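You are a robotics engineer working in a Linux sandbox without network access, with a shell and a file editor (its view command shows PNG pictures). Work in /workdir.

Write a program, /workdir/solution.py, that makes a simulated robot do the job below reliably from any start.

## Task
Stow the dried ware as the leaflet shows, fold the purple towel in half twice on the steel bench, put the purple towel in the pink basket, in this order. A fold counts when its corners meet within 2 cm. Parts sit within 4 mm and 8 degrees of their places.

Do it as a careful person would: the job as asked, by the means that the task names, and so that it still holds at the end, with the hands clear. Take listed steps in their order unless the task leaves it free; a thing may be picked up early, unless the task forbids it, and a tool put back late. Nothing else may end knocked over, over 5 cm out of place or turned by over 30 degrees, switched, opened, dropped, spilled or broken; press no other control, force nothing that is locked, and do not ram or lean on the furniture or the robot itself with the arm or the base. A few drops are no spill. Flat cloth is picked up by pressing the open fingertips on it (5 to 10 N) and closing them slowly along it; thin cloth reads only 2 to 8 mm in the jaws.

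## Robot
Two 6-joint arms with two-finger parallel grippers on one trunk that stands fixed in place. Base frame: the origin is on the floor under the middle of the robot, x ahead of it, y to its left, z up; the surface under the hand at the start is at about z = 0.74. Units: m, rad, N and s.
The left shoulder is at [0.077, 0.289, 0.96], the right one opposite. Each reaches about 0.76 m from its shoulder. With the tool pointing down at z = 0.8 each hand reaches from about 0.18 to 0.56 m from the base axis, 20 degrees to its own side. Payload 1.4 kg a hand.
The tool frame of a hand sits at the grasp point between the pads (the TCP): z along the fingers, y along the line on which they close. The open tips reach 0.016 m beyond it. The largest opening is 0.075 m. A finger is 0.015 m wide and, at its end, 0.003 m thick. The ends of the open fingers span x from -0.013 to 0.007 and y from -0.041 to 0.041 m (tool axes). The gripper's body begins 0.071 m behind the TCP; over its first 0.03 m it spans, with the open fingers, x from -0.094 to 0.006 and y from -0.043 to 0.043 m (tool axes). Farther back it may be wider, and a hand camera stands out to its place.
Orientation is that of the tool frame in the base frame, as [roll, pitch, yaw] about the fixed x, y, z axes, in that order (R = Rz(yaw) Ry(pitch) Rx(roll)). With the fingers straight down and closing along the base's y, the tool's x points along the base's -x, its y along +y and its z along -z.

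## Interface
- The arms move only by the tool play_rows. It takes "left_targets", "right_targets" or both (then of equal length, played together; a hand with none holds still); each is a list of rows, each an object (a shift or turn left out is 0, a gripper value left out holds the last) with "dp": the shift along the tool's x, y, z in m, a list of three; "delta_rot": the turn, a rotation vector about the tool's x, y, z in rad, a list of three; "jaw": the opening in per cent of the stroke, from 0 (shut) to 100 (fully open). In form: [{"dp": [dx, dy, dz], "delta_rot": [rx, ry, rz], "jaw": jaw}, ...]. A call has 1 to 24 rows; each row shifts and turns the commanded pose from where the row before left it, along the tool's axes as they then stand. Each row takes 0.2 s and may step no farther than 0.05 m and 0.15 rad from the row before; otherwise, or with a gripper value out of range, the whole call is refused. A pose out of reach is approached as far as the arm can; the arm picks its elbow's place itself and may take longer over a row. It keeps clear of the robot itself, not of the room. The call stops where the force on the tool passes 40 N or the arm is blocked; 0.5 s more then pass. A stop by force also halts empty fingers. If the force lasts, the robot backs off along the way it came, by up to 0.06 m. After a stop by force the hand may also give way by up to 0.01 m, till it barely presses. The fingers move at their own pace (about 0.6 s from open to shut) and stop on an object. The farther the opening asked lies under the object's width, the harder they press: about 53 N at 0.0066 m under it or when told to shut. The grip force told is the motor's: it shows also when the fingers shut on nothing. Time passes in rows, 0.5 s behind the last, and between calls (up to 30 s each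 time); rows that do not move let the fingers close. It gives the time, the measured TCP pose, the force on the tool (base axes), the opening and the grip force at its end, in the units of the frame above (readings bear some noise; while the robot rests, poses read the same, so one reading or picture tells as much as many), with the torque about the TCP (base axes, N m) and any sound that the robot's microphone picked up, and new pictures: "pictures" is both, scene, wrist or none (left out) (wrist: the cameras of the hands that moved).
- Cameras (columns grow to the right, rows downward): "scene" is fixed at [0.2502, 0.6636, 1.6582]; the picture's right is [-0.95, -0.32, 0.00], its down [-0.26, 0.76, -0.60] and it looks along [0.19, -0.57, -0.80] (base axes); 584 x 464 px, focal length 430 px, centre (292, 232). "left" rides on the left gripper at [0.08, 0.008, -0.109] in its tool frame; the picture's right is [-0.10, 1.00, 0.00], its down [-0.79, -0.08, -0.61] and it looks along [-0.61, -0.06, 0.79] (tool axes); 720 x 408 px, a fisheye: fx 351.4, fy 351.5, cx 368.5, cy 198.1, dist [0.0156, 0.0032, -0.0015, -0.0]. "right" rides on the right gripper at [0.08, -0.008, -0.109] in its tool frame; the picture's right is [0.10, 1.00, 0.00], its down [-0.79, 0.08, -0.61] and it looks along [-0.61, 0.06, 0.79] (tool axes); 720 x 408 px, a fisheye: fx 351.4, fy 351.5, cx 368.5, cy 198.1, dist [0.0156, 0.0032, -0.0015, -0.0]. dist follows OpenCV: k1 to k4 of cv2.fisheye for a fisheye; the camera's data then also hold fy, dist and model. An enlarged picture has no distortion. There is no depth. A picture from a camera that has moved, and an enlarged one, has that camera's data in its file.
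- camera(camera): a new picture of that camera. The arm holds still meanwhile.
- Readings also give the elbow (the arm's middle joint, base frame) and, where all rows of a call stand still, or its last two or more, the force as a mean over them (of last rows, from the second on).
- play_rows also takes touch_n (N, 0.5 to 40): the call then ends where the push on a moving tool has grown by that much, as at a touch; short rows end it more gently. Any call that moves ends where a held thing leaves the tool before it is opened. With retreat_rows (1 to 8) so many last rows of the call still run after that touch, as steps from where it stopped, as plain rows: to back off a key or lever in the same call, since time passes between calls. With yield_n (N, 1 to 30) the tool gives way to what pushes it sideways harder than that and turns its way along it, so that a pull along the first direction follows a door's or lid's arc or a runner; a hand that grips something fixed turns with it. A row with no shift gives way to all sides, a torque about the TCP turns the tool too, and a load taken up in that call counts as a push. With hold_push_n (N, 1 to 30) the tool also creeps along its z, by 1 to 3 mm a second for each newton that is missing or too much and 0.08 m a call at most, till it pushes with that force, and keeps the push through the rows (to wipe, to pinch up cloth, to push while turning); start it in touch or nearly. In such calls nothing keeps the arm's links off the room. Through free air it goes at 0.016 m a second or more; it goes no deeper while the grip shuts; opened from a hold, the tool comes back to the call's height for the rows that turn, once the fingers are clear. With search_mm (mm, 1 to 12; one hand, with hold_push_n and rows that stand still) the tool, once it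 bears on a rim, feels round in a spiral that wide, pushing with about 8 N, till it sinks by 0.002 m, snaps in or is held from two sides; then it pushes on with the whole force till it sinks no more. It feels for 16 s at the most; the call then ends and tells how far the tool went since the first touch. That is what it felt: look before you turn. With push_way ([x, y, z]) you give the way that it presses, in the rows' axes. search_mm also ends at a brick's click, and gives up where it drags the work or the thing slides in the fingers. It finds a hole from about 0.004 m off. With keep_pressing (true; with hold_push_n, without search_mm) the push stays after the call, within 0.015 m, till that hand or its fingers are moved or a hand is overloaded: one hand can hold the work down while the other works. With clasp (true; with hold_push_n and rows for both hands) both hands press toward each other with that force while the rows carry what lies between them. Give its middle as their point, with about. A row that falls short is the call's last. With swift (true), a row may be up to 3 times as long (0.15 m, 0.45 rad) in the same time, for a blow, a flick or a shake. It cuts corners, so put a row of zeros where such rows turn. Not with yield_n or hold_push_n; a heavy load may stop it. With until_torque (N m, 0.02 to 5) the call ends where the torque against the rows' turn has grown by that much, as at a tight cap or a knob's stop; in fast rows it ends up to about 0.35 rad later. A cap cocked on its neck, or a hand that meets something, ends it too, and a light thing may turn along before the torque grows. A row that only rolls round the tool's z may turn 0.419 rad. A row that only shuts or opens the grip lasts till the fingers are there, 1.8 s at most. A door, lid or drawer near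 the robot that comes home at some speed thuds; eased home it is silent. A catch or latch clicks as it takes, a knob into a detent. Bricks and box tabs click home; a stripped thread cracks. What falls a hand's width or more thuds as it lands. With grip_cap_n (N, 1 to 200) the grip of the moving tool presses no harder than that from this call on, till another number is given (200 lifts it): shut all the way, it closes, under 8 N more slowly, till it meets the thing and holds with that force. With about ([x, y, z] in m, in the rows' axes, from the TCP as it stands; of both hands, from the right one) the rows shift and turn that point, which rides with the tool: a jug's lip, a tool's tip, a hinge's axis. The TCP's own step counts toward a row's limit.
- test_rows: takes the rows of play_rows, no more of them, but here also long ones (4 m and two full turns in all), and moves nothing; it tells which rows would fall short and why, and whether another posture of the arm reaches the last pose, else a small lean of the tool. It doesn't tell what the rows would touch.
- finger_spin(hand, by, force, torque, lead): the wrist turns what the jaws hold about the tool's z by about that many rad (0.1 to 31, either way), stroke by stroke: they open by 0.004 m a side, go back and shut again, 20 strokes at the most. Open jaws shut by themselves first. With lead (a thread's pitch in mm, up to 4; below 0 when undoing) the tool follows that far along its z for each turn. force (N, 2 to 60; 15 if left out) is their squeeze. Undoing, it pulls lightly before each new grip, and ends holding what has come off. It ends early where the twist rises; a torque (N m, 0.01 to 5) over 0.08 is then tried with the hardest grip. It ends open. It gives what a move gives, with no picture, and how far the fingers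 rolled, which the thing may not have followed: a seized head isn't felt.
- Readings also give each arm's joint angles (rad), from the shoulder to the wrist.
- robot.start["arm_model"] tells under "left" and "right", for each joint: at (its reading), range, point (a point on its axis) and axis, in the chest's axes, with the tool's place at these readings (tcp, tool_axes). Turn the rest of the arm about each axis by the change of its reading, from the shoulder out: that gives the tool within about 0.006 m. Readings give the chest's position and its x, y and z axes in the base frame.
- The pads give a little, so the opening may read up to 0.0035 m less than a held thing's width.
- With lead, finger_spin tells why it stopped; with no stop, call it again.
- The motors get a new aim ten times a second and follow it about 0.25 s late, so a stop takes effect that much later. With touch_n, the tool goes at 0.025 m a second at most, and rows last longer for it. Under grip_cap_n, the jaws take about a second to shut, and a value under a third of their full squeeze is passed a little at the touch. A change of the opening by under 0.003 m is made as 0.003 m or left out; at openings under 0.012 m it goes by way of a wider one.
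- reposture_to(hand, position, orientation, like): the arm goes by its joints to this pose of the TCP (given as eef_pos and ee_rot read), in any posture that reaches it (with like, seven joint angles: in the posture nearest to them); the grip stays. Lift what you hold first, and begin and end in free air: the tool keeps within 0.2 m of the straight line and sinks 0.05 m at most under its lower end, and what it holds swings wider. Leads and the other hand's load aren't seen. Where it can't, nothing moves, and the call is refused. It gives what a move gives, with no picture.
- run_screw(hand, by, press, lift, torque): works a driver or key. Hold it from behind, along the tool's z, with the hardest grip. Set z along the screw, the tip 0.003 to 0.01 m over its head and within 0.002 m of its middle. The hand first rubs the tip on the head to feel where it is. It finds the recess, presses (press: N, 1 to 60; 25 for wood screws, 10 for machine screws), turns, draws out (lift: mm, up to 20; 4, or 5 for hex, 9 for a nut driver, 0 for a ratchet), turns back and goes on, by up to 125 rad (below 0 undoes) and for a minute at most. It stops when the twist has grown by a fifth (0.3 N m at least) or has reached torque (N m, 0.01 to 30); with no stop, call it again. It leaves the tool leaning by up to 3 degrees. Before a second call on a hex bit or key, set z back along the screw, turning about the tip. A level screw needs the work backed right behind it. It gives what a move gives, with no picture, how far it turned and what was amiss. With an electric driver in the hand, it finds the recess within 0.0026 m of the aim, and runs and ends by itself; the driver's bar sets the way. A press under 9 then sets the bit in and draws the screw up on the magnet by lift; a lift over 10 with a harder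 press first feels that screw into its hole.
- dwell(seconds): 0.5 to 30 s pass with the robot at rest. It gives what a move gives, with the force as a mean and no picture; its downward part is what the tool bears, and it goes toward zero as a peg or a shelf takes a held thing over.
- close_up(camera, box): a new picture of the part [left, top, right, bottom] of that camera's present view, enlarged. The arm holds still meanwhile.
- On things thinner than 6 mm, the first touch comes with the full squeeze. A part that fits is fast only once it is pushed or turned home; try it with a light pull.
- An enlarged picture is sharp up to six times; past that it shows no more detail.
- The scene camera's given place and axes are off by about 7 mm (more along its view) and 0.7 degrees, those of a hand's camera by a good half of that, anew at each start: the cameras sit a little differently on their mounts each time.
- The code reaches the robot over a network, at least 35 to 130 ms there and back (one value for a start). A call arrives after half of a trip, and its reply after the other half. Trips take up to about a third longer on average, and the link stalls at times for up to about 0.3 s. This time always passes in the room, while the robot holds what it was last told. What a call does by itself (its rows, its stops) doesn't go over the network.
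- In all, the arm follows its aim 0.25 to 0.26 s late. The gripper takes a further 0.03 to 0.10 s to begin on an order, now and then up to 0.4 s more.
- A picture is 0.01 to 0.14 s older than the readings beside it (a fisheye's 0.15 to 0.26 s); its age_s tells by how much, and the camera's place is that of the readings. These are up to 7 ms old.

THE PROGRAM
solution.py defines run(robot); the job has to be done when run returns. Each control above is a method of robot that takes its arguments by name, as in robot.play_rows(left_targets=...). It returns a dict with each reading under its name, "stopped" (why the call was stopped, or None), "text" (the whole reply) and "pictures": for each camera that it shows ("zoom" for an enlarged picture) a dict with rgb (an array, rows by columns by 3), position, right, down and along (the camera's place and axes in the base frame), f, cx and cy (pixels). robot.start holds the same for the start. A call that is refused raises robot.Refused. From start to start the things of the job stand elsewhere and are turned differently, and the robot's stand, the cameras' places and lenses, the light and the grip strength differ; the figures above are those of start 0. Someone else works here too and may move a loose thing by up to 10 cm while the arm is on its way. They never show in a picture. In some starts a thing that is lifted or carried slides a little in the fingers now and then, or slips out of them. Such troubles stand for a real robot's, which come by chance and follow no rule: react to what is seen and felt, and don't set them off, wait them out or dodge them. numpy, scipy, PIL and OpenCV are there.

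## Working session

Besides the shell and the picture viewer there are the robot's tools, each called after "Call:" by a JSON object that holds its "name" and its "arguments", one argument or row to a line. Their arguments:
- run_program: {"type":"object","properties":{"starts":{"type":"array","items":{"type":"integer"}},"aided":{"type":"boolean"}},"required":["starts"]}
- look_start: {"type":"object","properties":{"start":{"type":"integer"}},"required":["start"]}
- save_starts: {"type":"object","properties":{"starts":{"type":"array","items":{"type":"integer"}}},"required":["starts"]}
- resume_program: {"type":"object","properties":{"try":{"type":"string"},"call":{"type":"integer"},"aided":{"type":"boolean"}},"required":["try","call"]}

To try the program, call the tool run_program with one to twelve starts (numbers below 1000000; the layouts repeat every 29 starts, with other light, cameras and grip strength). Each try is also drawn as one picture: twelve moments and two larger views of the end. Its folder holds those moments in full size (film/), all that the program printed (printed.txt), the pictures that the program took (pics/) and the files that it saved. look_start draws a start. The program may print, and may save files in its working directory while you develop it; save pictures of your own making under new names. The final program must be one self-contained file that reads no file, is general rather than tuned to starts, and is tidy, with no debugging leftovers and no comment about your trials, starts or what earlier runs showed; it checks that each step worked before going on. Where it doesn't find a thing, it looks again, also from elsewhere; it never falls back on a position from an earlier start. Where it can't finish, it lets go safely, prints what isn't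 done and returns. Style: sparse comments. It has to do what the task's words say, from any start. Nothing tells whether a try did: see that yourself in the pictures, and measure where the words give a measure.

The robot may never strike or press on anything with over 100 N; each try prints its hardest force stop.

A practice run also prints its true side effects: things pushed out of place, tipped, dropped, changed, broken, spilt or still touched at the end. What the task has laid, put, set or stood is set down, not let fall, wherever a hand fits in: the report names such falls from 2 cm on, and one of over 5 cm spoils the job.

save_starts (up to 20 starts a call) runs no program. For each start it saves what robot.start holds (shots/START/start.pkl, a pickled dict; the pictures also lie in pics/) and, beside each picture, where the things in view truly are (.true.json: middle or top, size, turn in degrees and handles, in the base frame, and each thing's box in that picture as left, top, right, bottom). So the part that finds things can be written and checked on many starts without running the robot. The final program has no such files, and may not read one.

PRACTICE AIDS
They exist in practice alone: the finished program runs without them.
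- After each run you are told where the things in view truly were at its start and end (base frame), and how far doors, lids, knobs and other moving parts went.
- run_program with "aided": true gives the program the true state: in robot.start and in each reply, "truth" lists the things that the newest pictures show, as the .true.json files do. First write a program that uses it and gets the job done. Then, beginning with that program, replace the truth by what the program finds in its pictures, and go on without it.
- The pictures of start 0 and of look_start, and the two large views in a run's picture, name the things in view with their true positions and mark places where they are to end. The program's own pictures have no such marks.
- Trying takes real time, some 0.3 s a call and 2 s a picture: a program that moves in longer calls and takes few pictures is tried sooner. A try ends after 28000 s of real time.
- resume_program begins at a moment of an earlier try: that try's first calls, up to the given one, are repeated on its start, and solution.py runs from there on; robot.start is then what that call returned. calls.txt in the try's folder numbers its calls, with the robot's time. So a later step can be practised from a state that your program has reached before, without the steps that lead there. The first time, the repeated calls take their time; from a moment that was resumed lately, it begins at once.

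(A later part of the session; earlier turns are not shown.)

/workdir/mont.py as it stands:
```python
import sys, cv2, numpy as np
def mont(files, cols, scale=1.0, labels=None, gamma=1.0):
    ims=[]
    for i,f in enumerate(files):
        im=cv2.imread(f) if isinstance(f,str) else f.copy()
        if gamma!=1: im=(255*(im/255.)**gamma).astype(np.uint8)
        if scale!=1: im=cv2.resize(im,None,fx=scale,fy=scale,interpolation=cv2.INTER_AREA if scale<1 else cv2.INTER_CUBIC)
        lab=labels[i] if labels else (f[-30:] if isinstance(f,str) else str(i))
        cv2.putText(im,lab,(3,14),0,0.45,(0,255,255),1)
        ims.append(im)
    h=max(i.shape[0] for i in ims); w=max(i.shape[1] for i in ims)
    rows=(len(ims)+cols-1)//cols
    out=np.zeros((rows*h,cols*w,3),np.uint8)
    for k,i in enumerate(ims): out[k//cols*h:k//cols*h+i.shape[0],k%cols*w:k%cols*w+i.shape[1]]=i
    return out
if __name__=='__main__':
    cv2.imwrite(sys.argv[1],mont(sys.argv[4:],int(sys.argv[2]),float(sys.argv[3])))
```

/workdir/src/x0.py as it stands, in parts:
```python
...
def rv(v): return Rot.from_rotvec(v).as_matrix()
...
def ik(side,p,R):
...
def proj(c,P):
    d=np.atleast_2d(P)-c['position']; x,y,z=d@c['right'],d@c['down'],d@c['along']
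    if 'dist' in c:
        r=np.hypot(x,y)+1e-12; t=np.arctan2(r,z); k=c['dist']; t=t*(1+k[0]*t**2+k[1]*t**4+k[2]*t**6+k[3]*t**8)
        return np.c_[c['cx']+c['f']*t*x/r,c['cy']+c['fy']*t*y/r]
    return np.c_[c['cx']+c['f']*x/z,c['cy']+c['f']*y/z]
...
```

View /workdir/v/a.png

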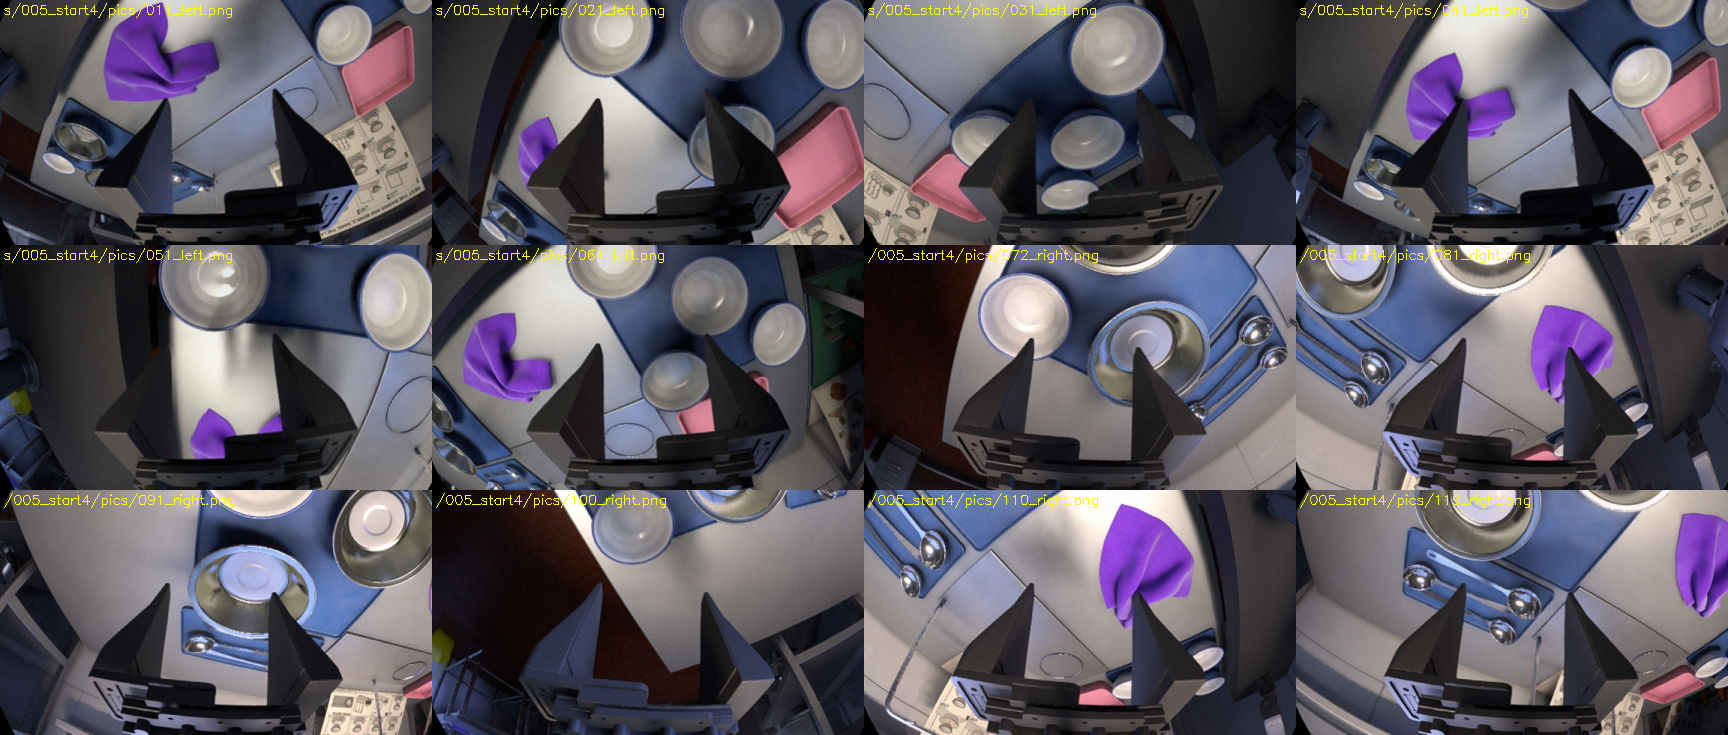

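```bash
cd /workdir; cat > cal1.py <<'E'
exec(open('/workdir/src/x0.py').read())
import sys,itertools
from scipy.optimize import least_squares
def camR(c): 
    R=np.c_[c['right'],c['down'],c['along']]; u,_,v=np.linalg.svd(R); return u@v
def moved(c,x):
    R=rv(x[3:6])@camR(c); d=dict(c); d.update(position=c['position']+x[:3],right=R[:,0],down=R[:,1],along=R[:,2]); return d
out,st=pickle.load(open(sys.argv[1],'rb'))
for h,r in out[:6]+out[24:30]:
    c=r['pictures'][h]
    T=[t for t in r['truth'] if t.get('box') and ('bowl' in t['name'] or 'basin' in t['name'] or 'tray' in t['name'])]
    def res(x):
        cc=moved(c,x); o=[]
        for t in T:
            P=np.array(list(itertools.product([-.5,.5],repeat=3)))*t['size']@rv([0,0,np.radians(t['yaw'])]).T+t['centre']
            u=proj(cc,P); o+=list(np.r_[u.min(0),u.max(0)]-t['box'])
        return np.array(o)
    f=least_squares(res,np.zeros(6),loss='soft_l1')
    print(h,len(T),np.round(f.x[:3]*1000,1),np.round(np.degrees(f.x[3:]),2),np.abs(res(np.zeros(6))).mean().round(2),np.abs(f.fun).mean().round(2))
print(np.round(f.fun).reshape(-1,4),[t['name'] for t in T])
E
python3 cal1.py runs/005_start4/cal.pkl
```

```text
left 0 [0. 0. 0.] [0. 0. 0.] nan nan
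left 0 [0. 0. 0.] [0. 0. 0.] nan nan
left 0 [0. 0. 0.] [0. 0. 0.] nan nan
left 0 [0. 0. 0.] [0. 0. 0.] nan nan
left 0 [0. 0. 0.] [0. 0. 0.] nan nan
left 0 [0. 0. 0.] [0. 0. 0.] nan nan
right 0 [0. 0. 0.] [0. 0. 0.] nan nan
right 0 [0. 0. 0.] [0. 0. 0.] nan nan
right 0 [0. 0. 0.] [0. 0. 0.] nan nan
right 0 [0. 0. 0.] [0. 0. 0.] nan nan
right 0 [0. 0. 0.] [0. 0. 0.] nan nan
right 0 [0. 0. 0.] [0. 0. 0.] nan nan
[] []/workdir/cal1.py:19: RuntimeWarning: Mean of empty slice.
  print(h,len(T),np.round(f.x[:3]*1000,1),np.round(np.degrees(f.x[3:]),2),np.abs(res(np.zeros(6))).mean().round(2),np.abs(f.fun).mean().round(2))
numpy/_core/_methods.py:144: RuntimeWarning: invalid value encountered in scalar divide
  ret = ret.dtype.type(ret / rcount)
```

```bash
cd /workdir; python3 - <<'E'
import pickle
out,st=pickle.load(open('runs/005_start4/cal.pkl','rb'))
print(out[0][1].keys()); print(out[0][1]['truth'][:3]); print(out[0][1]['text'])
E
```

```text
dict_keys(['stopped', 'text', 'taken', 'truth', 'pictures'])
[{'name': 'ware stand', 'centre': [0.595, -0.181, 0.881], 'size': [0.445, 0.196, 0.283], 'yaw': -90.0, 'tilt': 0, 'foot_top_z': [0.74, 1.023]}, {'name': 'large nesting basin', 'centre': [0.422, -0.632, 0.773], 'size': [0.184, 0.184, 0.058], 'yaw': -90.0, 'tilt': 0, 'foot_top_z': [0.744, 0.802]}, {'name': 'small nesting basin', 'centre': [0.265, -0.495, 0.77], 'size': [0.156, 0.156, 0.052], 'yaw': -90.0, 'tilt': 0, 'foot_top_z': [0.744, 0.796]}]
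taken
```

```bash
cd /workdir; cat > cal1.py <<'E'
exec(open('/workdir/src/x0.py').read())
import sys,itertools,json
from scipy.optimize import least_squares
from mont import mont
def camR(c): 
    R=np.c_[c['right'],c['down'],c['along']]; u,_,v=np.linalg.svd(R); return u@v
def moved(c,x):
    R=rv(x[3:6])@camR(c); d=dict(c); d.update(position=c['position']+x[:3],right=R[:,0],down=R[:,1],along=R[:,2]); return d
def samp(im,uv):
    uv=np.asarray(uv,np.float32); sh=uv.shape[:-1]; u=uv.reshape(-1,2); n=len(u); pad=(-n)%256
    u=np.r_[u,np.zeros((pad,2),np.float32)].reshape(-1,256,2)
    o=cv2.remap(im,u[...,0]-0.5,u[...,1]-0.5,cv2.INTER_LINEAR,borderMode=cv2.BORDER_REPLICATE)
    return o.reshape((-1,)+im.shape[2:])[:n].reshape(sh+im.shape[2:])
def circ(c,r,n=60):
    a=np.arange(n)*2*np.pi/n; e=np.c_[np.cos(a),np.sin(a),0*a]; return c+r*e,e
def line(a,b,nrm,n=30):
    t=np.linspace(0.1,0.9,n)[:,None]; return np.array(a)*(1-t)+np.array(b)*t,np.tile(nrm,(n,1))
def world(T):
    M=[]
    g=lambda n:[t for t in T if n in t['name']]
    for t in g('rice'): M.append(circ(np.r_[t['centre'][:2],0.7965],0.0572)+(-1,))
    for t in g('large'): M.append(circ(np.r_[t['centre'][:2],0.800],0.092)+(0,))
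    for t in g('small'): M.append(circ(np.r_[t['centre'][:2],0.794],0.078)+(0,))
    ox,oy=g('ware stand')[0]['centre'][:2]
    for cy in (0.391,-0.389):
        c=np.array([ox-0.245,oy+cy,0.75])
        for s in(1,-1):
            M.append(line(c+[s*.17,-.16,0],c+[s*.17,.16,0],[s,0,0])+(1,)); M.append(line(c+[-.17,s*.16,0],c+[.17,s*.16,0],[0,s,0])+(1,))
    return np.vstack([m[0] for m in M]),np.vstack([m[1] for m in M]),np.concatenate([[m[2]]*len(m[0]) for m in M])
def gmask(c):
    m=np.ones((408,720),np.uint8)
    cv2.fillPoly(m,[np.array([[130,408],[130,300],[262,145],[298,145],[300,300],[440,300],[440,145],[475,145],[600,300],[600,408]])],0); m[:3]=0;m[-3:]=0;m[:,:3]=0;m[:,-3:]=0
    return m.astype(np.float32)
def pn(c,P,N):
    u=proj(c,P); t=proj(c,P+1e-3*np.cross([0,0,1],N))-u; t/=np.linalg.norm(t,axis=1)[:,None]; n=np.c_[t[:,1],-t[:,0]]
    n*=np.sign(((proj(c,P+1e-3*N)-u)*n).sum(1))[:,None]; return u,n
def solve(c,W,x0=None):
    P,N,S=W; L=np.log(c['rgb'].astype(np.float32)+12); m=gmask(c)
    near=np.linalg.norm(P-c['position'],axis=1)<0.6; P,N,S=P[near],N[near],S[near]
    def grad(sig):
        B=cv2.GaussianBlur(L,(0,0),sig); return cv2.Sobel(B,-1,1,0)/8*sig,cv2.Sobel(B,-1,0,1)/8*sig
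    def resp(G,u,n,S):
        g=samp(G[0],u)*n[...,:1]+samp(G[1],u)*n[...,1:]
        return np.where(S==0,np.abs(g).mean(-1),g[...,0]*S)*(samp(m,u)>0.99)
    G=grad(4.); best=[]
    u0,n=pn(c,P,N)
    def sc(x):
        u=proj(moved(c,x),P); return np.clip(resp(G,u,n,S),-0.1,0.15).sum()
    x=np.zeros(6) if x0 is None else x0.copy()
    rng=np.random.default_rng(0); bs=sc(x)
    for it,(sp,sr) in enumerate([(0.006,0.05)]*(900 if x0 is None else 0)+[(0.004,0.015)]*300+[(0.002,0.006)]*200):
        y=(x if (it>900 or x0 is not None) else 0)+np.r_[rng.normal(0,sp,3),rng.normal(0,sr,3)]; s=sc(y)
        if s>bs: bs,x=s,y
    G=grad(1.)
    for R in(10,7,5,3,3):
        u,n=pn(moved(c,x),P,N); d=np.arange(-R,R+.01,.25)
        r=resp(G,u[:,None]+d[None,:,None]*n[:,None],n[:,None],S[:,None]); k=r.argmax(1); ok=(r.max(1)>0.03)&(k>0)&(k<len(d)-1)
        q=u+d[k,None]*n
        if ok.sum()<30: return x,0,9,None
        f=least_squares(lambda x:((proj(moved(c,x),P[ok])-q[ok])*n[ok]).sum(1),x,loss='cauchy',f_scale=0.7); x=f.x
    inl=np.abs(f.fun)<1.5
    cov=np.linalg.inv(f.jac.T@f.jac+1e-9*np.eye(6))
    return x,inl.sum(),inl.mean(),(P[ok][inl],q[ok][inl],n[ok][inl],cov)
if __name__=='__main__':
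    out,st=pickle.load(open(sys.argv[1],'rb'))
    T=list({(t['name'],tuple(t.get('centre',t.get('top')))):t for h,r in out for t in r['truth']}.values())
    W=world(T); ims=[]; R=[]
    for h,r in out:
        c=r['pictures'][h]; x,n,fr,D=solve(c,W); R.append((h,{k:v for k,v in c.items() if k!='rgb'},x,n,fr,D))
        im=c['rgb'][...,::-1].copy()
        for u in proj(c,W[0]): cv2.circle(im,tuple(int(a) for a in u),1,(0,0,255),-1)
        for u in proj(moved(c,x),W[0]): cv2.circle(im,tuple(int(a) for a in u),1,(0,255,0),-1)
        ims.append(im)
        if len(sys.argv)>2: print(h,np.round(x[:3]*1000,1),np.round(np.degrees(x[3:]),2),np.round(np.degrees(camR(c).T@x[3:]),2),n,round(fr,2))
    cv2.imwrite('v/a.png',mont(ims[::8],3,0.8))
    pickle.dump(R,open(sys.argv[1]+'.fit','wb'))
E
time python3 cal1.py runs/005_start4/cal.pkl v
```

```text
left [ 4.8 -7.7  8. ] [2.82 1.83 4.14] [ 1.59  4.39 -2.59] 108 0.82
left [ 8.7 -9.3  9.5] [4.86 1.85 3.32] [ 4.27  3.29 -2.99] 147 0.85
left [ 3.6 -1.9  0.5] [3.24 0.06 4.02] [ 0.96  4.9  -1.32] 161 0.67
left [ 1.5  7.3 -3.7] [ 2.43 -0.55  3.81] [ 1.45  4.2  -0.96] 126 0.91
left [-19.2   5.8   6.9] [ 0.95 -0.14  4.85] [ 1.36  3.33 -3.39] 139 0.74
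left [  2.3   7.5 -10.9] [ 3.85 -0.96  3.37] [ 3.93  1.67 -2.98] 33 0.85
left [1.3 1.7 6.3] [1.11 0.65 3.23] [-0.48  2.93 -1.81] 131 0.76
left [-2.2  3.4  7.1] [3.46 0.   4.03] [ 1.91  3.92 -3.02] 134 0.89
left [ 1.6 -4.4 -2.5] [2.1  0.98 3.97] [ 0.1   4.42 -1.26] 121 0.75
left [ 6.5 -2.3 -5.8] [3.19 0.12 4.19] [-1.76  4.83 -1.14] 179 0.74
left [-1.  11.8  4.9] [2.31 0.69 4.5 ] [ 2.69  2.56 -3.51] 54 1.0
left [  9.   -0.4 -10.1] [ 4.32 -0.79  3.56] [-3.24  4.1  -2.17] 146 0.75
left [ 2.5 -5.4  9.1] [2.53 2.33 4.01] [ 3.47  2.63 -2.99] 173 0.73
left [-2.2  7.7  1.1] [1.9  1.08 3.98] [ 2.68  2.22 -2.92] 93 0.85
left [ 5.3 -8.   8. ] [4.28 1.61 3.64] [ 3.69  4.03 -2.08] 148 0.88
left [-1.1 -0.4  6.6] [4.   0.34 4.1 ] [ 3.11  4.61 -1.39] 138 0.85
left [ 2.  -4.6  0. ] [1.74 0.63 4.04] [ 0.13  3.79 -2.31] 168 0.79
left [-0.6 13.4  3.5] [ 2.58 -1.37  4.47] [ 1.71  3.46 -3.69] 97 0.83
left [15.9  1.5 -4.7] [ 3.45 -0.59  4.27] [-1.11  5.11 -1.78] 158 0.76
left [-3.9 10.7  1.4] [ 2.86 -2.68  4.51] [ 2.07  4.61 -3.2 ] 77 0.78
left [-2.6 18.9  2.2] [ 2.08 -1.49  3.93] [ 1.63  3.11 -3.1 ] 81 0.91
left [-15.7  16.2   0.9] [ 2.44 -4.    5.97] [ 4.34  4.95 -3.77] 69 0.88
left [-15.2 -43.9 -11. ] [ 5.65 -1.89  5.86] [ 6.24  5.27 -1.79] 37 0.97
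left [10.2  0.7  9.9] [3.09 1.48 3.56] [ 2.86  3.5  -2.03] 168 0.84
right [-11.7  -0.6   5.4] [ 0.81 -4.67 -0.73] [-2.51  3.32  2.38] 102 0.94
right [-7.8 -4.2  0.2] [ 2.11 -2.27 -0.56] [-3.03  0.3   0.81] 135 0.81
right [-12.2  -4.9   2. ] [ 2.35 -3.53 -0.04] [-2.93  2.6   1.61] 163 0.8
right [-5.7 -3.   0.8] [ 0.7  -3.76 -1.02] [-1.39  2.34  2.88] 96 0.74
right [-6.7 -9.  12.8] [ 2.02 -4.43 -0.06] [3.58 2.79 1.76] 133 0.89
right [-15.4  -3.4   1.4] [ 2.27 -3.17 -0.13] [-2.07  2.29  2.38] 160 0.88
right [-10.5  -4.7   8.8] [ 2.77 -2.9  -0.08] [-0.8   3.04  2.49] 114 0.83
right [-8.6  1.6  8.7] [-0.49 -3.15 -0.08] [-1.51 -2.08 -1.88] 71 0.81
right [-11.9  -6.9  -2.6] [ 0.6  -4.24 -1.35] [-4.38 -0.85 -0.52] 111 0.85
right [ 4.9 -8.   8.8] [2.92 0.15 0.32] [0.21 2.34 1.77] 101 0.75
right [-14.1  -6.8   3.2] [ 2.29 -4.14  0.18] [-2.5   3.38  2.17] 108 0.89
right [-6.4 -8.3 -2.3] [ 1.14 -2.62  0.26] [-2.77  0.31  0.68] 99 0.77
right [-12.   -9.8   5.6] [ 2.94 -3.2   0.33] [-1.64  3.27  2.36] 144 0.82
right [ -5.4 -11.6   8.4] [ 3.23 -2.83 -0.1 ] [-0.12  3.38  2.65] 140 0.85
right [ 0.6  4.9 -6.8] [-0.72 -1.52  0.43] [-0.51  1.52  0.67] 73 0.75
right [-8.  -5.2  4.4] [ 0.88 -4.41 -0.3 ] [2.37 2.38 3.  ] 83 0.86
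right [-12.9  -6.    7.5] [ 2.7  -3.43  0.47] [-0.08  3.3   2.89] 135 0.89
right [ 3.9 -7.2 14.1] [0.66 1.1  1.16] [ 0.82  1.51 -0.19] 90 0.88
right [-13.8   0.1   5.1] [-0.24 -3.94 -0.53] [-3.58 -1.56 -0.78] 86 0.87
right [-4.8 -8.6 -4.3] [ 2.71 -2.52 -0.51] [-3.65 -0.78 -0.15] 40 0.98
right [ 56.9   2.9 -71.3] [ 2.91 11.07  2.47] [-4.29  9.61  5.14] 0 9
right [-7.8 -0.6  9.6] [ 2.1  -3.02  0.65] [0.87 3.01 2.02] 121 0.84
right [-9.9 -5.2  9.8] [ 2.36 -4.13 -0.13] [0.58 3.93 2.62] 142 0.9
right [-11.1 -11.9  -0.1] [ 2.57 -2.88 -0.25] [-3.61  0.22  1.35] 79 0.89
real	0m22.840s
user	0m22.377s
sys	0m0.570s
```

View /workdir/v/a.png

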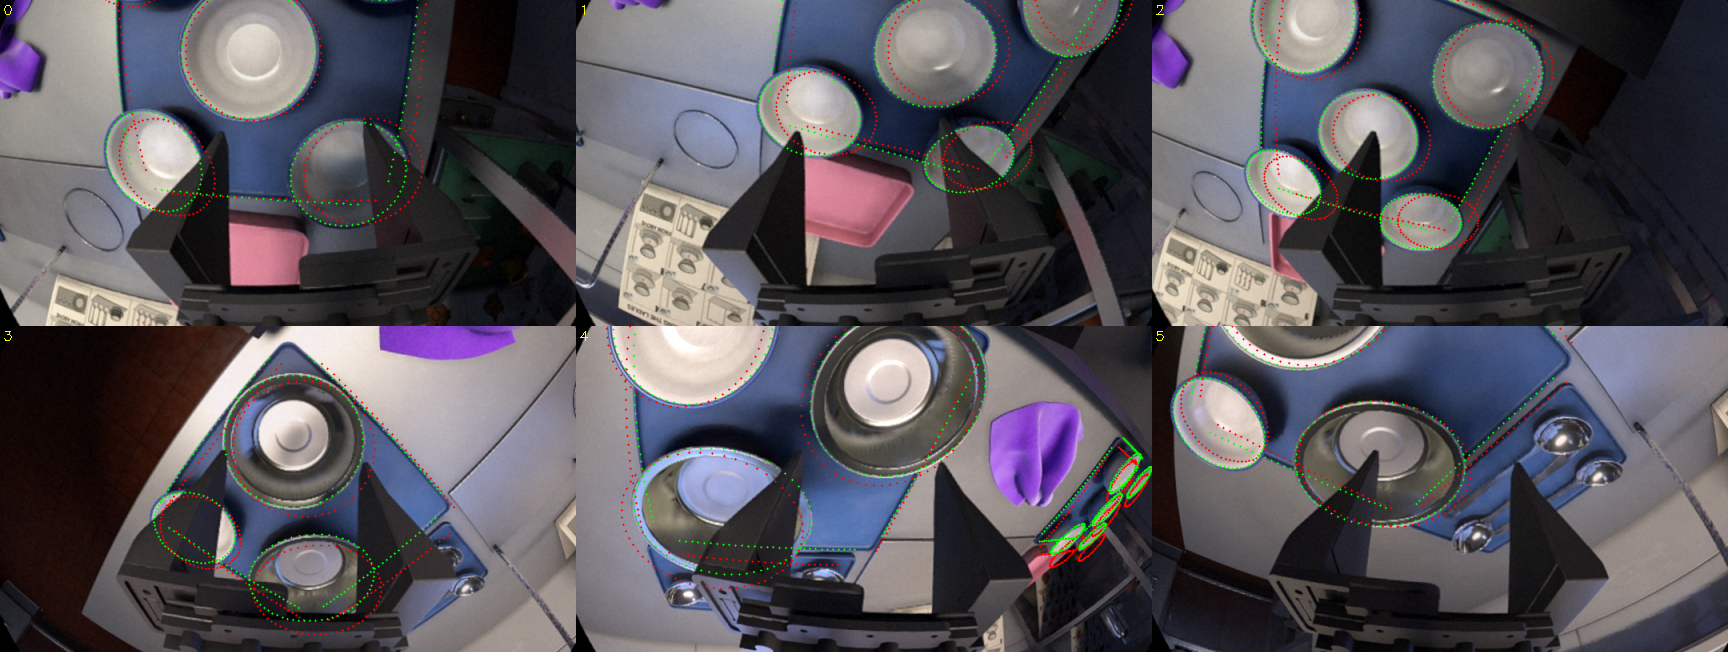

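```bash
cd /workdir; (python3 cal1.py runs/005_start1/cal.pkl & python3 cal1.py runs/005_start2/cal.pkl; wait); cat > cal2.py <<'E'
from cal1 import *
S0=pickle.load(open('/workdir/shots/0/start.pkl','rb'))
def mount(h):
    c=S0['pictures'][h]; R=Rot.from_euler('xyz',S0[h+'_ee_rot']).as_matrix(); return R.T@(c['position']-S0[h+'_eef_pos']),R.T@camR(c)
def chain(h,q):
    s=1 if h=='left' else -1
    P=np.array([[.06,.3*s,.96],[.08,.3*s,.96],[.08,.3*s,1.224],[.325,.3*s,1.284],[.399,.3*s,1.284],[.434,.3*s,1.284]])
    A=np.array([[0,0,-s],[0,1,0],[0,1,0],[0,1,0],[0,0,s],[-s,0,0.]]); q0=np.array([0,0,np.pi/2,0,np.pi/2,0])
    R=np.eye(3);t=np.zeros(3);pp=[];aa=[];fr=[]
    for i in range(6):
        pp.append(R@P[i]+t);aa.append(R@A[i]); r=rv(A[i]*(q[i]-q0[i])); t=t+R@(P[i]-r@P[i]);R=R@r; fr.append((R,t))
    return R@[.5653,.3*s,1.24]+t,R@np.array([[0,0,1],[0,1,0],[-1,0,0.]]),np.array(pp),np.array(aa),fr
def grav(h,q):
    s=1 if h=='left' else -1
    p,R,pp,aa,fr=chain(h,q)
    C=[None,([.08,.3*s,1.09],1.3),([.2,.3*s,1.275],0.9),([.38,.3*s,1.31],0.45),([.42,.3*s,1.285],0.4),([.49,.3*s,1.27],0.7)]
    tq=np.zeros(6)
    for j in range(1,6):
        c=fr[j][0]@C[j][0]+fr[j][1]
        for i in range(j+1): tq[i]+=aa[i]@np.cross(c-pp[i],[0,0,-9.81*C[j][1]])
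    return tq
if __name__=='__main__':
  for run in ['005_start4','005_start1','005_start2']:
    F=pickle.load(open(f'runs/{run}/cal.pkl.fit','rb'))
    for h in('left','right'):
        mp,mR=mount(h); D=[]; qp=None
        for hh,c,x,n,fr,d in F:
            if hh!=h: continue
            R=camR(c)@mR.T; p=c['position']-R@mp; q=np.delete(ik(h,p,R)[0],2)
            if n>=70 and qp is not None: D.append((c,q,grav(h,q),np.sign(q-qp),d,x,p,R))
            qp=q
        def cam(k,x):
            c,q,g,sg,d,_,p0,R0=D[k]
            p,R=chain(h,q+x[:6]+x[12:18]*g+x[18:24]*sg+x[30:36]*np.tanh(g/0.2))[:2]; pn_,Rn=chain(h,q)[:2]; p=p+p0-pn_
            Rb=rv(x[27:30]); B=np.array([.06,.3 if h=='left' else -.3,.96]); p=Rb@(p-B)+B+x[24:27]; R=Rb@R
            Rc=R@rv(x[9:12])@mR; e=dict(c); e.update(position=p+R@(mp+x[6:9]),right=Rc[:,0],down=Rc[:,1],along=Rc[:,2]); return e
        for name,idx in [('off+mount',range(12)),('+comp',range(18)),('+comp+base',list(range(18))+list(range(24,30))),('+lash',list(range(18))+list(range(18,24))),('all',range(36))]:
            idx=list(idx); sig=np.r_[[.05]*6,[.004]*3,[.007]*3,[.02]*6,[.01]*6,[.01]*3,[.02]*3,[.01]*6]
            def full(y): x=np.zeros(36); x[idx]=y; return x
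            def res(y):
                x=full(y); return np.concatenate([((proj(cam(k,x),D[k][4][0])-D[k][4][1])*D[k][4][2]).sum(1) for k in range(len(D))]+[3*y/sig[idx]])
            f=least_squares(res,np.zeros(len(idx)),x_scale=sig[idx],max_nfev=12); x=full(f.x); dg=lambda v:np.round(np.degrees(v),2)
            print(run,h,name,'rms %.2f'%np.sqrt((f.fun**2).mean()),'off',dg(x[:6]),'m',np.round(x[6:9]*1e3,1),dg(x[9:12]),*(['c',dg(x[13:18])] if 12 in idx else []),*(['b',np.round(x[24:27]*1e3,1),dg(x[27:30])] if 24 in idx else []),*(['l',dg(x[18:24])] if 18 in idx else []),*(['gl',dg(x[31:36])] if 30 in idx else []))
E
time python3 cal2.py
```

```text
005_start4 left off+mount rms 4.04 off [-1.05  2.48 -1.07  1.42  1.98  3.52] m [  2.9   0.4 -10. ] [ 0.03 -0.46 -0.07]
005_start4 left +comp rms 3.97 off [-1.17  3.17 -4.19  1.92  1.78  3.41] m [ 4.6  0.2 -7.5] [-0.08 -0.62 -0.06] c [-0.06  0.5  -0.39  3.06 -4.  ]
005_start4 left +comp+base rms 1.53 off [ 0.05 -1.28  0.18  2.52  1.47  4.07] m [ 1.8  1.6 -2.9] [ 0.18 -0.24 -0.11] c [ 0.16  0.2   0.09  0.86 -1.89] b [14.3 -1.2 -8.1] [-0.11 -1.51 -0.01]
005_start4 left +lash rms 3.07 off [-0.95  2.64 -4.6   1.82  2.2   3.59] m [ 0.2 -0.3 -5.8] [ 0.1  -0.37 -0.06] c [-0.08  0.72 -0.46 -1.29 -0.76] l [-0.46 -0.18 -0.22 -0.05 -0.37 -0.15]
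005_start4 left all rms 1.45 off [ 0.09 -1.37  1.39  2.19  1.47  4.12] m [ 1.7  1.5 -5.9] [ 0.16 -0.33 -0.11] c [ 0.17  0.02 -0.71  0.13 -0.86] b [14.5 -1.  -9.8] [-0.1  -1.51 -0.02] l [ 0.03 -0.08  0.01  0.02 -0.05 -0.07] gl [-0.05  0.06  0.33 -0.06 -1.07]
005_start4 right off+mount rms 2.46 off [-1.23  0.12  1.31 -2.84 -2.97 -0.67] m [  4.6  -0.6 -14.8] [ 0.05  0.47 -0.01]
005_start4 right +comp rms 2.30 off [-1.27 -1.25 -0.24 -2.04 -2.92 -0.76] m [ 4.7 -1.1 -7.2] [-0.1   0.61  0.  ] c [ 0.05  0.23  0.61  2.81 -0.49]
005_start4 right +comp+base rms 2.05 off [-0.65  1.41 -2.06 -2.42 -2.92 -0.38] m [4.4 0.6 6.1] [ 0.3   0.71 -0.03] c [-0.03  0.48  1.41  3.67 -1.14] b [-8.1 -3.6 14.9] [-0.02 -1.55 -0.11]
005_start4 right +lash rms 2.22 off [-1.33 -1.38 -1.73 -1.64 -2.92 -0.8 ] m [ 5.  -1.4 -4.8] [-0.15  0.73  0.01] c [ 0.06  0.45  0.31  4.78 -0.68] l [-0.09 -0.06 -0.08 -0.13 -0.01 -0.04]
005_start4 right all rms 1.90 off [-0.61  2.16 -4.55 -1.74 -2.92 -0.39] m [4.5 0.3 7. ] [ 0.22  0.87 -0.02] c [-0.06  0.8  -0.15  0.67 -0.87] b [-10.3  -2.7  12.5] [-0.22 -1.83 -0.1 ] l [-0.08 -0.05 -0.08 -0.14 -0.03 -0.13] gl [ 0.09 -0.18  0.37  1.03 -1.08]
005_start1 left off+mount rms 3.94 off [-0.18  1.1   0.31  0.7   1.37 -0.6 ] m [-6.6  1.4 -8.3] [ 0.37  0.4  -0.03]
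005_start1 left +comp rms 3.59 off [-0.7   3.51 -1.68  2.25  0.89 -0.97] m [-3.3 -0.4 -3.4] [-0.01  0.34  0.02] c [-0.22 -0.05  0.35  6.96 -2.31]
005_start1 left +comp+base rms 1.26 off [ 0.32 -0.83  1.02  2.59  1.14 -0.14] m [-5.2 -1.  -3.2] [0.06 0.36 0.02] c [ 0.04 -0.05  0.23  1.08 -0.12] b [ 13.    1.7 -10.1] [-0.38 -0.76 -0.05]
005_start1 left +lash rms 2.84 off [-0.78  3.32 -3.13  1.89  0.91 -1.12] m [-3.8 -2.  -2.9] [-0.21 -0.17  0.06] c [-0.19  0.35 -0.    1.06 -1.45] l [-0.6  -0.16 -0.08  0.05 -0.2  -0.22]
005_start1 left all rms 1.20 off [ 0.37 -0.77  0.8   2.21  1.14 -0.06] m [-5.1 -1.2 -2.8] [0.04 0.24 0.02] c [ 0.05  0.07  0.43  0.52 -0.39] b [13.1  2.  -8.3] [-0.4  -0.8  -0.06] l [ 0.03 -0.06 -0.02  0.06 -0.03 -0.09] gl [-0.03  0.03 -0.08 -0.03 -0.49]
005_start1 right off+mount rms 3.07 off [ 0.24  3.06 -1.08  1.11 -0.71  2.05] m [  6.3   4.2 -17.6] [ 0.64 -0.25 -0.06]
005_start1 right +comp rms 2.91 off [ 0.42  3.79  0.58  2.52 -0.42  2.15] m [  8.    3.6 -10.9] [ 0.39 -0.28 -0.05] c [-0.09 -0.66  1.49  1.84 -1.09]
005_start1 right +comp+base rms 1.87 off [-0.2   0.23  2.64  3.33 -0.21  1.49] m [  3.8   2.8 -11.2] [ 0.25 -0.02 -0.04] c [ 0.11 -0.63  1.16  1.37 -1.13] b [11.2 -1.1 -9.9] [-0.07 -1.13 -0.03]
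005_start1 right +lash rms 2.45 off [ 0.56  2.74  0.1   2.78 -0.19  2.25] m [ 5.4  2.7 -7.5] [ 0.27 -0.15 -0.02] c [-0.04 -0.52  1.35 -0.29 -0.63] l [-0.31 -0.07 -0.05 -0.04 -0.2  -0.18]
005_start1 right all rms 1.64 off [-0.14  0.16  1.2   3.78  0.04  1.59] m [ 3.5  2.6 -9.2] [ 0.19 -0.05 -0.03] c [ 0.1  -0.45 -0.41  0.4  -0.47] b [10.2 -0.7 -9.7] [ 0.23 -1.04 -0.02] l [-0.18 -0.06 -0.06 -0.13 -0.   -0.18] gl [ 0.01  0.05  0.43  0.05 -0.58]
005_start2 left off+mount rms 3.54 off [ 0.3  -1.76  2.12 -3.34 -0.23  1.07] m [ 4.   2.2 -7.6] [ 0.5   0.41 -0.06]
005_start2 left +comp rms 2.81 off [ 0.4  -7.37  4.88 -3.93 -0.19  1.23] m [ 0.5  0.4 -1.9] [ 0.08  1.17 -0.03] c [ 0.42 -0.2   1.47  2.87 -1.3 ]
005_start2 left +comp+base rms 1.74 off [ 0.31 -4.36  1.93 -3.25 -0.13  1.2 ] m [ 1.6  0.5 -6. ] [ 0.2   0.96 -0.03] c [ 0.22 -0.14  1.06  2.27 -1.9 ] b [-8.9  1.2 -3.2] [ 0.48  0.48 -0.05]
005_start2 left +lash rms 2.32 off [ 0.58 -7.19  4.45 -4.14 -0.09  1.4 ] m [ 3.4  1.8 -4. ] [ 0.25  1.05 -0.06] c [ 0.46 -0.15  1.36  4.69 -0.85] l [ 0.38 -0.2  -0.14 -0.08  0.17 -0.32]
005_start2 left all rms 1.46 off [ 0.23 -3.71  1.38 -4.13 -0.16  1.11] m [ 0.9  0.3 -9.5] [ 0.16  0.75 -0.03] c [ 0.2   0.06 -0.69 -0.02 -0.27] b [-11.3   1.1  -3.7] [ 0.53  0.39 -0.04] l [-0.11 -0.14 -0.13 -0.06 -0.1  -0.28] gl [-0.15  0.06  0.55 -0.08 -0.34]
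005_start2 right off+mount rms 2.64 off [-0.55  0.3   1.57 -2.34 -1.66 -0.69] m [-1.  -0.4 -5.8] [-0.13 -0.37 -0.  ]
005_start2 right +comp rms 2.47 off [-0.56 -2.    0.49 -1.94 -1.59 -0.76] m [-2.1 -0.1 -0.1] [-0.14  0.03 -0.01] c [0.13 0.26 0.24 2.38 2.07]
005_start2 right +comp+base rms 2.05 off [-0.32  1.32 -0.78 -2.84 -1.81 -0.73] m [-2.2  1.9 16.4] [ 0.32  0.27 -0.05] c [0.05 0.46 1.46 4.39 0.78] b [-7.3 -4.4 20.2] [ 0.23 -2.05 -0.06]
005_start2 right +lash rms 2.22 off [-0.72 -1.85  0.99 -2.42 -1.74 -0.76] m [-1.9 -0.5 -1.8] [-0.12  0.04 -0.  ] c [0.12 0.23 0.08 3.24 0.55] l [-0.19 -0.09 -0.03 -0.04  0.04 -0.38]
005_start2 right all rms 1.84 off [-0.38  1.97 -1.37 -3.07 -1.89 -0.66] m [-2.1  1.6 14.3] [ 0.34  0.33 -0.04] c [ 0.    0.54  1.18 -0.11 -0.12] b [-9.1 -3.5 19.1] [ 0.14 -2.09 -0.06] l [-0.15 -0.04 -0.04 -0.05  0.02 -0.37] gl [ 0.08 -0.05 -0.    1.18 -0.15]
real	0m28.969s
user	0m44.764s
sys	0m0.072s
```

```bash
cd /workdir; cat > cal3.py <<'E'
from cal2 import *
# per-picture free poses + shared geometry: refine the rims' radius/height
for run in ['005_start4','005_start1','005_start2']:
    F=pickle.load(open(f'runs/{run}/cal.pkl.fit','rb'))
    out,st=pickle.load(open(f'runs/{run}/cal.pkl','rb'))
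    T=list({(t['name'],tuple(t.get('centre',t.get('top')))):t for h,r in out for t in r['truth']}.values())
    for h in('left','right'):
        mp,mR=mount(h); D=[]; qp=None
        for hh,c,x,n,fr,d in F:
            if hh!=h: continue
            R=camR(c)@mR.T; p=c['position']-R@mp; q=np.delete(ik(h,p,R)[0],2)
            if n>=70 and qp is not None:
                P=d[0]; kind=np.select([abs(P[:,2]-.7965)<1e-5,abs(P[:,2]-.8)<1e-5,abs(P[:,2]-.794)<1e-5],[0,1,2],3)
                C=np.array([t['centre'] for t in T if 'bowl' in t['name'] or 'basin' in t['name']]); 
                r0=np.array([.0572,.092,.078,0])[kind]
                k=np.abs(np.linalg.norm(P[:,None,:2]-C[None,:,:2],axis=2)-r0[:,None]).argmin(1); N=(P-C[k])*[1,1,0]; N/=np.linalg.norm(N,axis=1)[:,None]
                ox,oy=[t for t in T if 'stand' in t['name']][0]['centre'][:2]
                tc=np.c_[np.full(len(P),ox-.245),np.where(P[:,1]>oy,oy+.391,oy-.389)]; e=(P[:,:2]-tc); Nt=np.c_[np.sign(e)*(np.abs(np.abs(e)-[.17,.16])<1e-4),0*kind]
                N=np.where(kind[:,None]==3,Nt,N)
                D.append((c,q,grav(h,q),np.sign(q-qp),d,x,p,R,kind,N))
            qp=q
        def cam(k,x):
            c,q,g,sg,d,_,p0,R0=D[k][:8]
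            p,R=chain(h,q+x[:6]+x[12:18]*g+x[18:24]*sg+x[30:36]*np.tanh(g/0.2))[:2]; pn_,Rn=chain(h,q)[:2]; p=p+p0-pn_
            Rb=rv(x[27:30]); B=np.array([.06,.3 if h=='left' else -.3,.96]); p=Rb@(p-B)+B+x[24:27]; R=Rb@R
            Rc=R@rv(x[9:12])@mR; e=dict(c); e.update(position=p+R@(mp+x[6:9]),right=Rc[:,0],down=Rc[:,1],along=Rc[:,2]); return e
        L=lambda *a:[i for s in a for i in range(*s)]
        for name,idx in [('bt',L((0,12),(24,27),(36,44))),('bt br',L((0,12),(24,30),(36,44))),('bt comp',L((0,18),(24,27),(36,44))),('bt comp lash',L((0,27),(36,44))),('all',L((0,44)))]:
            sig=np.r_[[.05]*6,[.004]*3,[.007]*3,[.02]*6,[.01]*6,[.02]*3,[.02]*3,[.01]*6,[.003]*4,[.0003,.002,.002,.002]]
            def full(y): x=np.zeros(44); x[idx]=y; return x
            def res(y):
                x=full(y); return np.concatenate([((proj(cam(k,x),d[4][0]+d[9]*x[36+d[8]][:,None]+x[40+d[8]][:,None]*[0,0,1])-d[4][1])*d[4][2]).sum(1) for k,d in enumerate(D)]+[1*y/sig[idx]])
            f=least_squares(res,np.zeros(len(idx)),x_scale=sig[idx],max_nfev=8)
            f=least_squares(res,f.x,x_scale=sig[idx],max_nfev=12,loss='cauchy'); x=full(f.x); dg=lambda v:np.round(np.degrees(v),2)
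            print(run[4:],h,name,'mad %.2f'%np.median(np.abs(f.fun)),'off',dg(x[:6]),'m',np.round(x[6:9]*1e3,1),dg(x[9:12]),*(['c',dg(x[13:18])] if 12 in idx else []),*(['b',np.round(x[24:27]*1e3,1)]),*([dg(x[27:30])] if 27 in idx else []),*(['l',dg(x[18:24])] if 18 in idx else []),*(['gl',dg(x[31:36])] if 30 in idx else []))
        print('   geo',np.round(x[36:]*1e3,1))
E
time python3 cal3.py
```

```text
start4 left bt mad 0.80 off [ 0.17 -0.72  0.78  2.72  1.53  4.3 ] m [ 4.   0.1 -5. ] [-0.06 -0.51 -0.03] b [16.4  0.2 -5.9]
start4 left bt br mad 0.64 off [0.04 1.43 0.45 2.3  1.34 4.15] m [ 1.5  0.8 -7.9] [ 0.11 -0.09 -0.04] b [11.7  0.6 -7.2] [-0.17 -1.79 -0.01]
start4 left bt comp mad 0.71 off [ 0.29 -2.41  1.55  1.73  1.77  4.44] m [1.5 0.8 1.2] [ 0.13  0.04 -0.04] c [  0.15   0.12   0.72   0.71 -14.91] b [18.  -1.4  4. ]
start4 left bt comp lash mad 0.63 off [ 0.29 -2.52  2.55  1.56  1.76  4.47] m [ 1.2  0.3 -0.9] [ 0.03  0.01 -0.03] c [  0.17  -0.06   0.88   0.32 -16.23] b [17.3 -1.   2.5] l [-0.01 -0.09  0.02  0.02 -0.09 -0.03]
start4 left all mad 0.55 off [ 0.12 -0.26  1.75  1.53  1.51  4.3 ] m [ 0.6  1.  -6. ] [ 0.16  0.04 -0.05] c [ 0.09 -0.02 -0.21 -0.71 -0.11] b [13.6 -0.7 -2.5] [-0.02 -1.37 -0.02] l [ 0.03 -0.06  0.01  0.02 -0.04 -0.07] gl [-0.01  0.05  0.24  0.09 -2.36]
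   geo [ 1.   0.  -1.4  0.3  0.  -0.   0.  -1.9]
start4 right bt mad 0.95 off [-0.84 -0.07  0.09 -1.41 -3.27 -0.51] m [  5.9   0.8 -16.3] [ 0.37  0.1  -0.03] b [ -2.5  -3.  -10.3]
start4 right bt br mad 0.87 off [-0.66  0.94 -0.29 -1.25 -3.3  -0.39] m [  4.7   1.  -16.8] [ 0.41  0.19 -0.03] b [ -6.   -3.4 -13.2] [-0.35 -1.21 -0.11]
start4 right bt comp mad 0.89 off [-0.98 -1.82  0.31 -1.94 -3.2  -0.64] m [6.  0.2 1.1] [ 0.2   0.32 -0.02] c [ 0.09  0.18  1.14  3.53 -0.56] b [-0.7 -4.5  5.5]
start4 right bt comp lash mad 0.74 off [-0.85 -1.75 -0.94 -1.59 -3.24 -0.61] m [ 6.  -0.1  0.5] [ 0.22  0.49 -0.01] c [ 0.1   0.31  0.72  5.06 -4.78] b [-2.7 -4.4  3. ] l [-0.1  -0.08 -0.04 -0.1  -0.   -0.15]
start4 right all mad 0.64 off [-0.59  0.93 -2.95 -1.62 -3.04 -0.44] m [5.6 0.1 3.5] [ 0.23  0.55 -0.01] c [-0.01  0.54  0.16 -0.09 -0.08] b [-8.2 -3.5  6.5] [-0.21 -1.33 -0.1 ] l [-0.1  -0.05 -0.04 -0.09 -0.01 -0.17] gl [ 0.03 -0.06  0.22  1.09 -1.14]
   geo [ 1.   0.4  0.3 -0.3  0.1 -1.6 -2.1 -0.6]
start1 left bt mad 0.60 off [ 0.28 -0.98  0.88  2.58  1.15 -0.25] m [-4.7 -0.6 -4. ] [0.2  0.32 0.02] b [14.5 -0.1 -7.1]
start1 left bt br mad 0.59 off [ 0.26 -0.39  0.74  2.5   1.14 -0.26] m [-5.  -0.3 -4.8] [0.24 0.33 0.01] b [13.   0.4 -8.7] [-0.13 -0.52 -0.04]
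start1 left bt comp mad 0.57 off [ 0.27 -1.26  1.81  2.36  1.16 -0.25] m [-5.  -0.5  0.7] [0.17 0.44 0.01] c [ 0.02 -0.14  0.68  0.78 -0.59] b [14.8 -0.5 -2. ]
start1 left bt comp lash mad 0.56 off [ 0.34 -1.36  1.85  2.13  1.19 -0.15] m [-5.  -0.6  2.4] [0.15 0.38 0.01] c [ 0.03 -0.09  0.81  0.44 -5.57] b [15.1 -0.5  0.4] l [ 0.03 -0.03 -0.01  0.03 -0.04 -0.04]
start1 left all mad 0.53 off [ 0.35 -0.22  0.86  2.27  1.17 -0.09] m [-5.  -0.7  4.1] [0.12 0.4  0.01] c [-0.   -0.02  1.18  9.35 -0.12] b [13.2  0.9  1.2] [-0.27 -0.51 -0.05] l [ 0.02 -0.01  0.    0.05 -0.05 -0.05] gl [-0.01  0.03 -0.13 -1.83 -2.14]
   geo [ 0.9  0.  -1.5  0.1  0.   0.  -0.2 -1.8]
start1 right bt mad 0.95 off [-0.13  0.49 -0.34  3.1   0.04  1.53] m [  5.5   2.6 -14.4] [ 0.2  -0.27 -0.02] b [ 12.4   0.8 -10.1]
start1 right bt br mad 0.92 off [-0.15  1.54 -0.66  3.13  0.05  1.57] m [  4.7   3.6 -14.9] [ 0.37 -0.24 -0.02] b [  9.5   0.2 -11.7] [ 0.07 -1.17 -0.03]
start1 right bt comp mad 0.87 off [-0.19 -1.09  0.25  2.87 -0.05  1.58] m [ 3.7  3.4 -5.3] [ 0.35  0.12 -0.02] c [  0.08   0.03   0.7    2.85 -26.29] b [14.1 -0.2 -3.1]
start1 right bt comp lash mad 0.70 off [-0.09 -1.12 -0.79  3.12  0.14  1.69] m [ 2.2  2.9 -4. ] [ 0.27  0.11 -0.02] c [  0.09   0.19   0.56   0.06 -16.19] b [13.1  0.6 -3. ] l [-0.19 -0.02 -0.04 -0.06 -0.11 -0.16]
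start1 right all mad 0.67 off [-0.03 -0.74 -0.16  3.23  0.19  1.69] m [ 2.8  4.  -3.4] [ 0.44  0.03 -0.02] c [ 0.09  0.01  0.28  0.36 -0.13] b [11.2 -2.1 -2.5] [ 0.63 -0.66 -0.  ] l [-0.2  -0.03 -0.05 -0.07 -0.06 -0.17] gl [-0.03 -0.01  0.18  0.07 -1.96]
   geo [ 1.1 -0.1  0.4 -0.1  0.  -1.3 -0.5  0.3]
start2 left bt mad 0.85 off [ 0.29  0.04 -1.43 -2.25 -0.17  1.19] m [  4.9   0.1 -13.3] [ 0.22  0.42 -0.02] b [-14.2   3.3  -9.4]
start2 left bt br mad 0.87 off [ 0.22  0.02 -1.18 -2.46 -0.16  1.21] m [  4.    0.6 -13.4] [ 0.31  0.57 -0.03] b [-14.4   1.8  -8.7] [ 0.35 -0.13 -0.04]
start2 left bt comp mad 0.81 off [ 0.43 -1.3  -0.53 -2.93 -0.07  1.19] m [ 3.5  1.  -1.8] [ 0.32  0.81 -0.04] c [  0.1    0.04   1.2    2.88 -19.03] b [-13.    3.2   3.3]
start2 left bt comp lash mad 0.71 off [ 0.24 -1.39 -1.18 -3.79 -0.16  1.1 ] m [ 2.5  0.5 -9.1] [ 0.16  0.65 -0.03] c [ 0.11  0.33  0.38  0.3  -6.87] b [-14.1   2.9  -1.3] l [-0.11 -0.15 -0.14 -0.06 -0.09 -0.25]
start2 left all mad 0.64 off [ 0.17 -2.24  0.62 -4.21 -0.1   1.07] m [  1.3   1.  -12.9] [ 0.31  0.76 -0.04] c [ 0.13  0.11 -0.99 -0.14 -0.23] b [-13.    0.4  -3.5] [ 0.58  0.33 -0.03] l [-0.11 -0.14 -0.12 -0.04 -0.09 -0.24] gl [-0.06  0.02  0.52 -0.16 -0.43]
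   geo [ 0.7 -0.   2.5  0.7  0.  -0.   2.9 -2.7]
start2 right bt mad 1.03 off [-0.49  0.55  0.26 -1.02 -1.59 -0.82] m [ 1.   0.4 -3.7] [ 0.   -0.68 -0.02] b [-0.1  0.5 -3.6]
start2 right bt br mad 0.95 off [-0.36  1.93 -0.22 -1.01 -1.47 -0.83] m [-0.4  0.5 -5.5] [-0.03 -0.56 -0.02] b [-5.4 -1.3 -6.6] [ 0.29 -1.54 -0.06]
start2 right bt comp mad 0.95 off [-0.63 -1.2  -0.3  -2.13 -1.93 -1.  ] m [ 0.8  1.3 19.5] [ 0.23 -0.15 -0.04] c [0.12 0.39 1.44 6.53 0.67] b [ 0.7 -2.  21.1]
start2 right bt comp lash mad 0.84 off [-0.56 -1.35 -0.73 -2.24 -2.05 -0.93] m [-0.2  1.1 21.7] [ 0.31  0.11 -0.04] c [ 0.13  0.48  1.46  6.94 -0.34] b [-0.8 -3.  23.4] l [-0.12  0.01  0.02 -0.07 -0.01 -0.25]
start2 right all mad 0.79 off [-0.4   0.52 -1.83 -1.83 -1.62 -0.84] m [-0.7  1.1 22.9] [ 0.18  0.12 -0.04] c [ 0.05  0.51  1.1   0.3  -0.22] b [-5.7 -3.3 22.7] [ 0.49 -1.23 -0.07] l [-0.12  0.04 -0.   -0.04  0.02 -0.26] gl [ 0.02 -0.05  0.17  1.36 -0.37]
   geo [ 1.   0.4  0.6 -0.5  0.  -1.8 -1.7  0.4]
real	1m39.044s
user	2m23.218s
sys	0m0.260s
```

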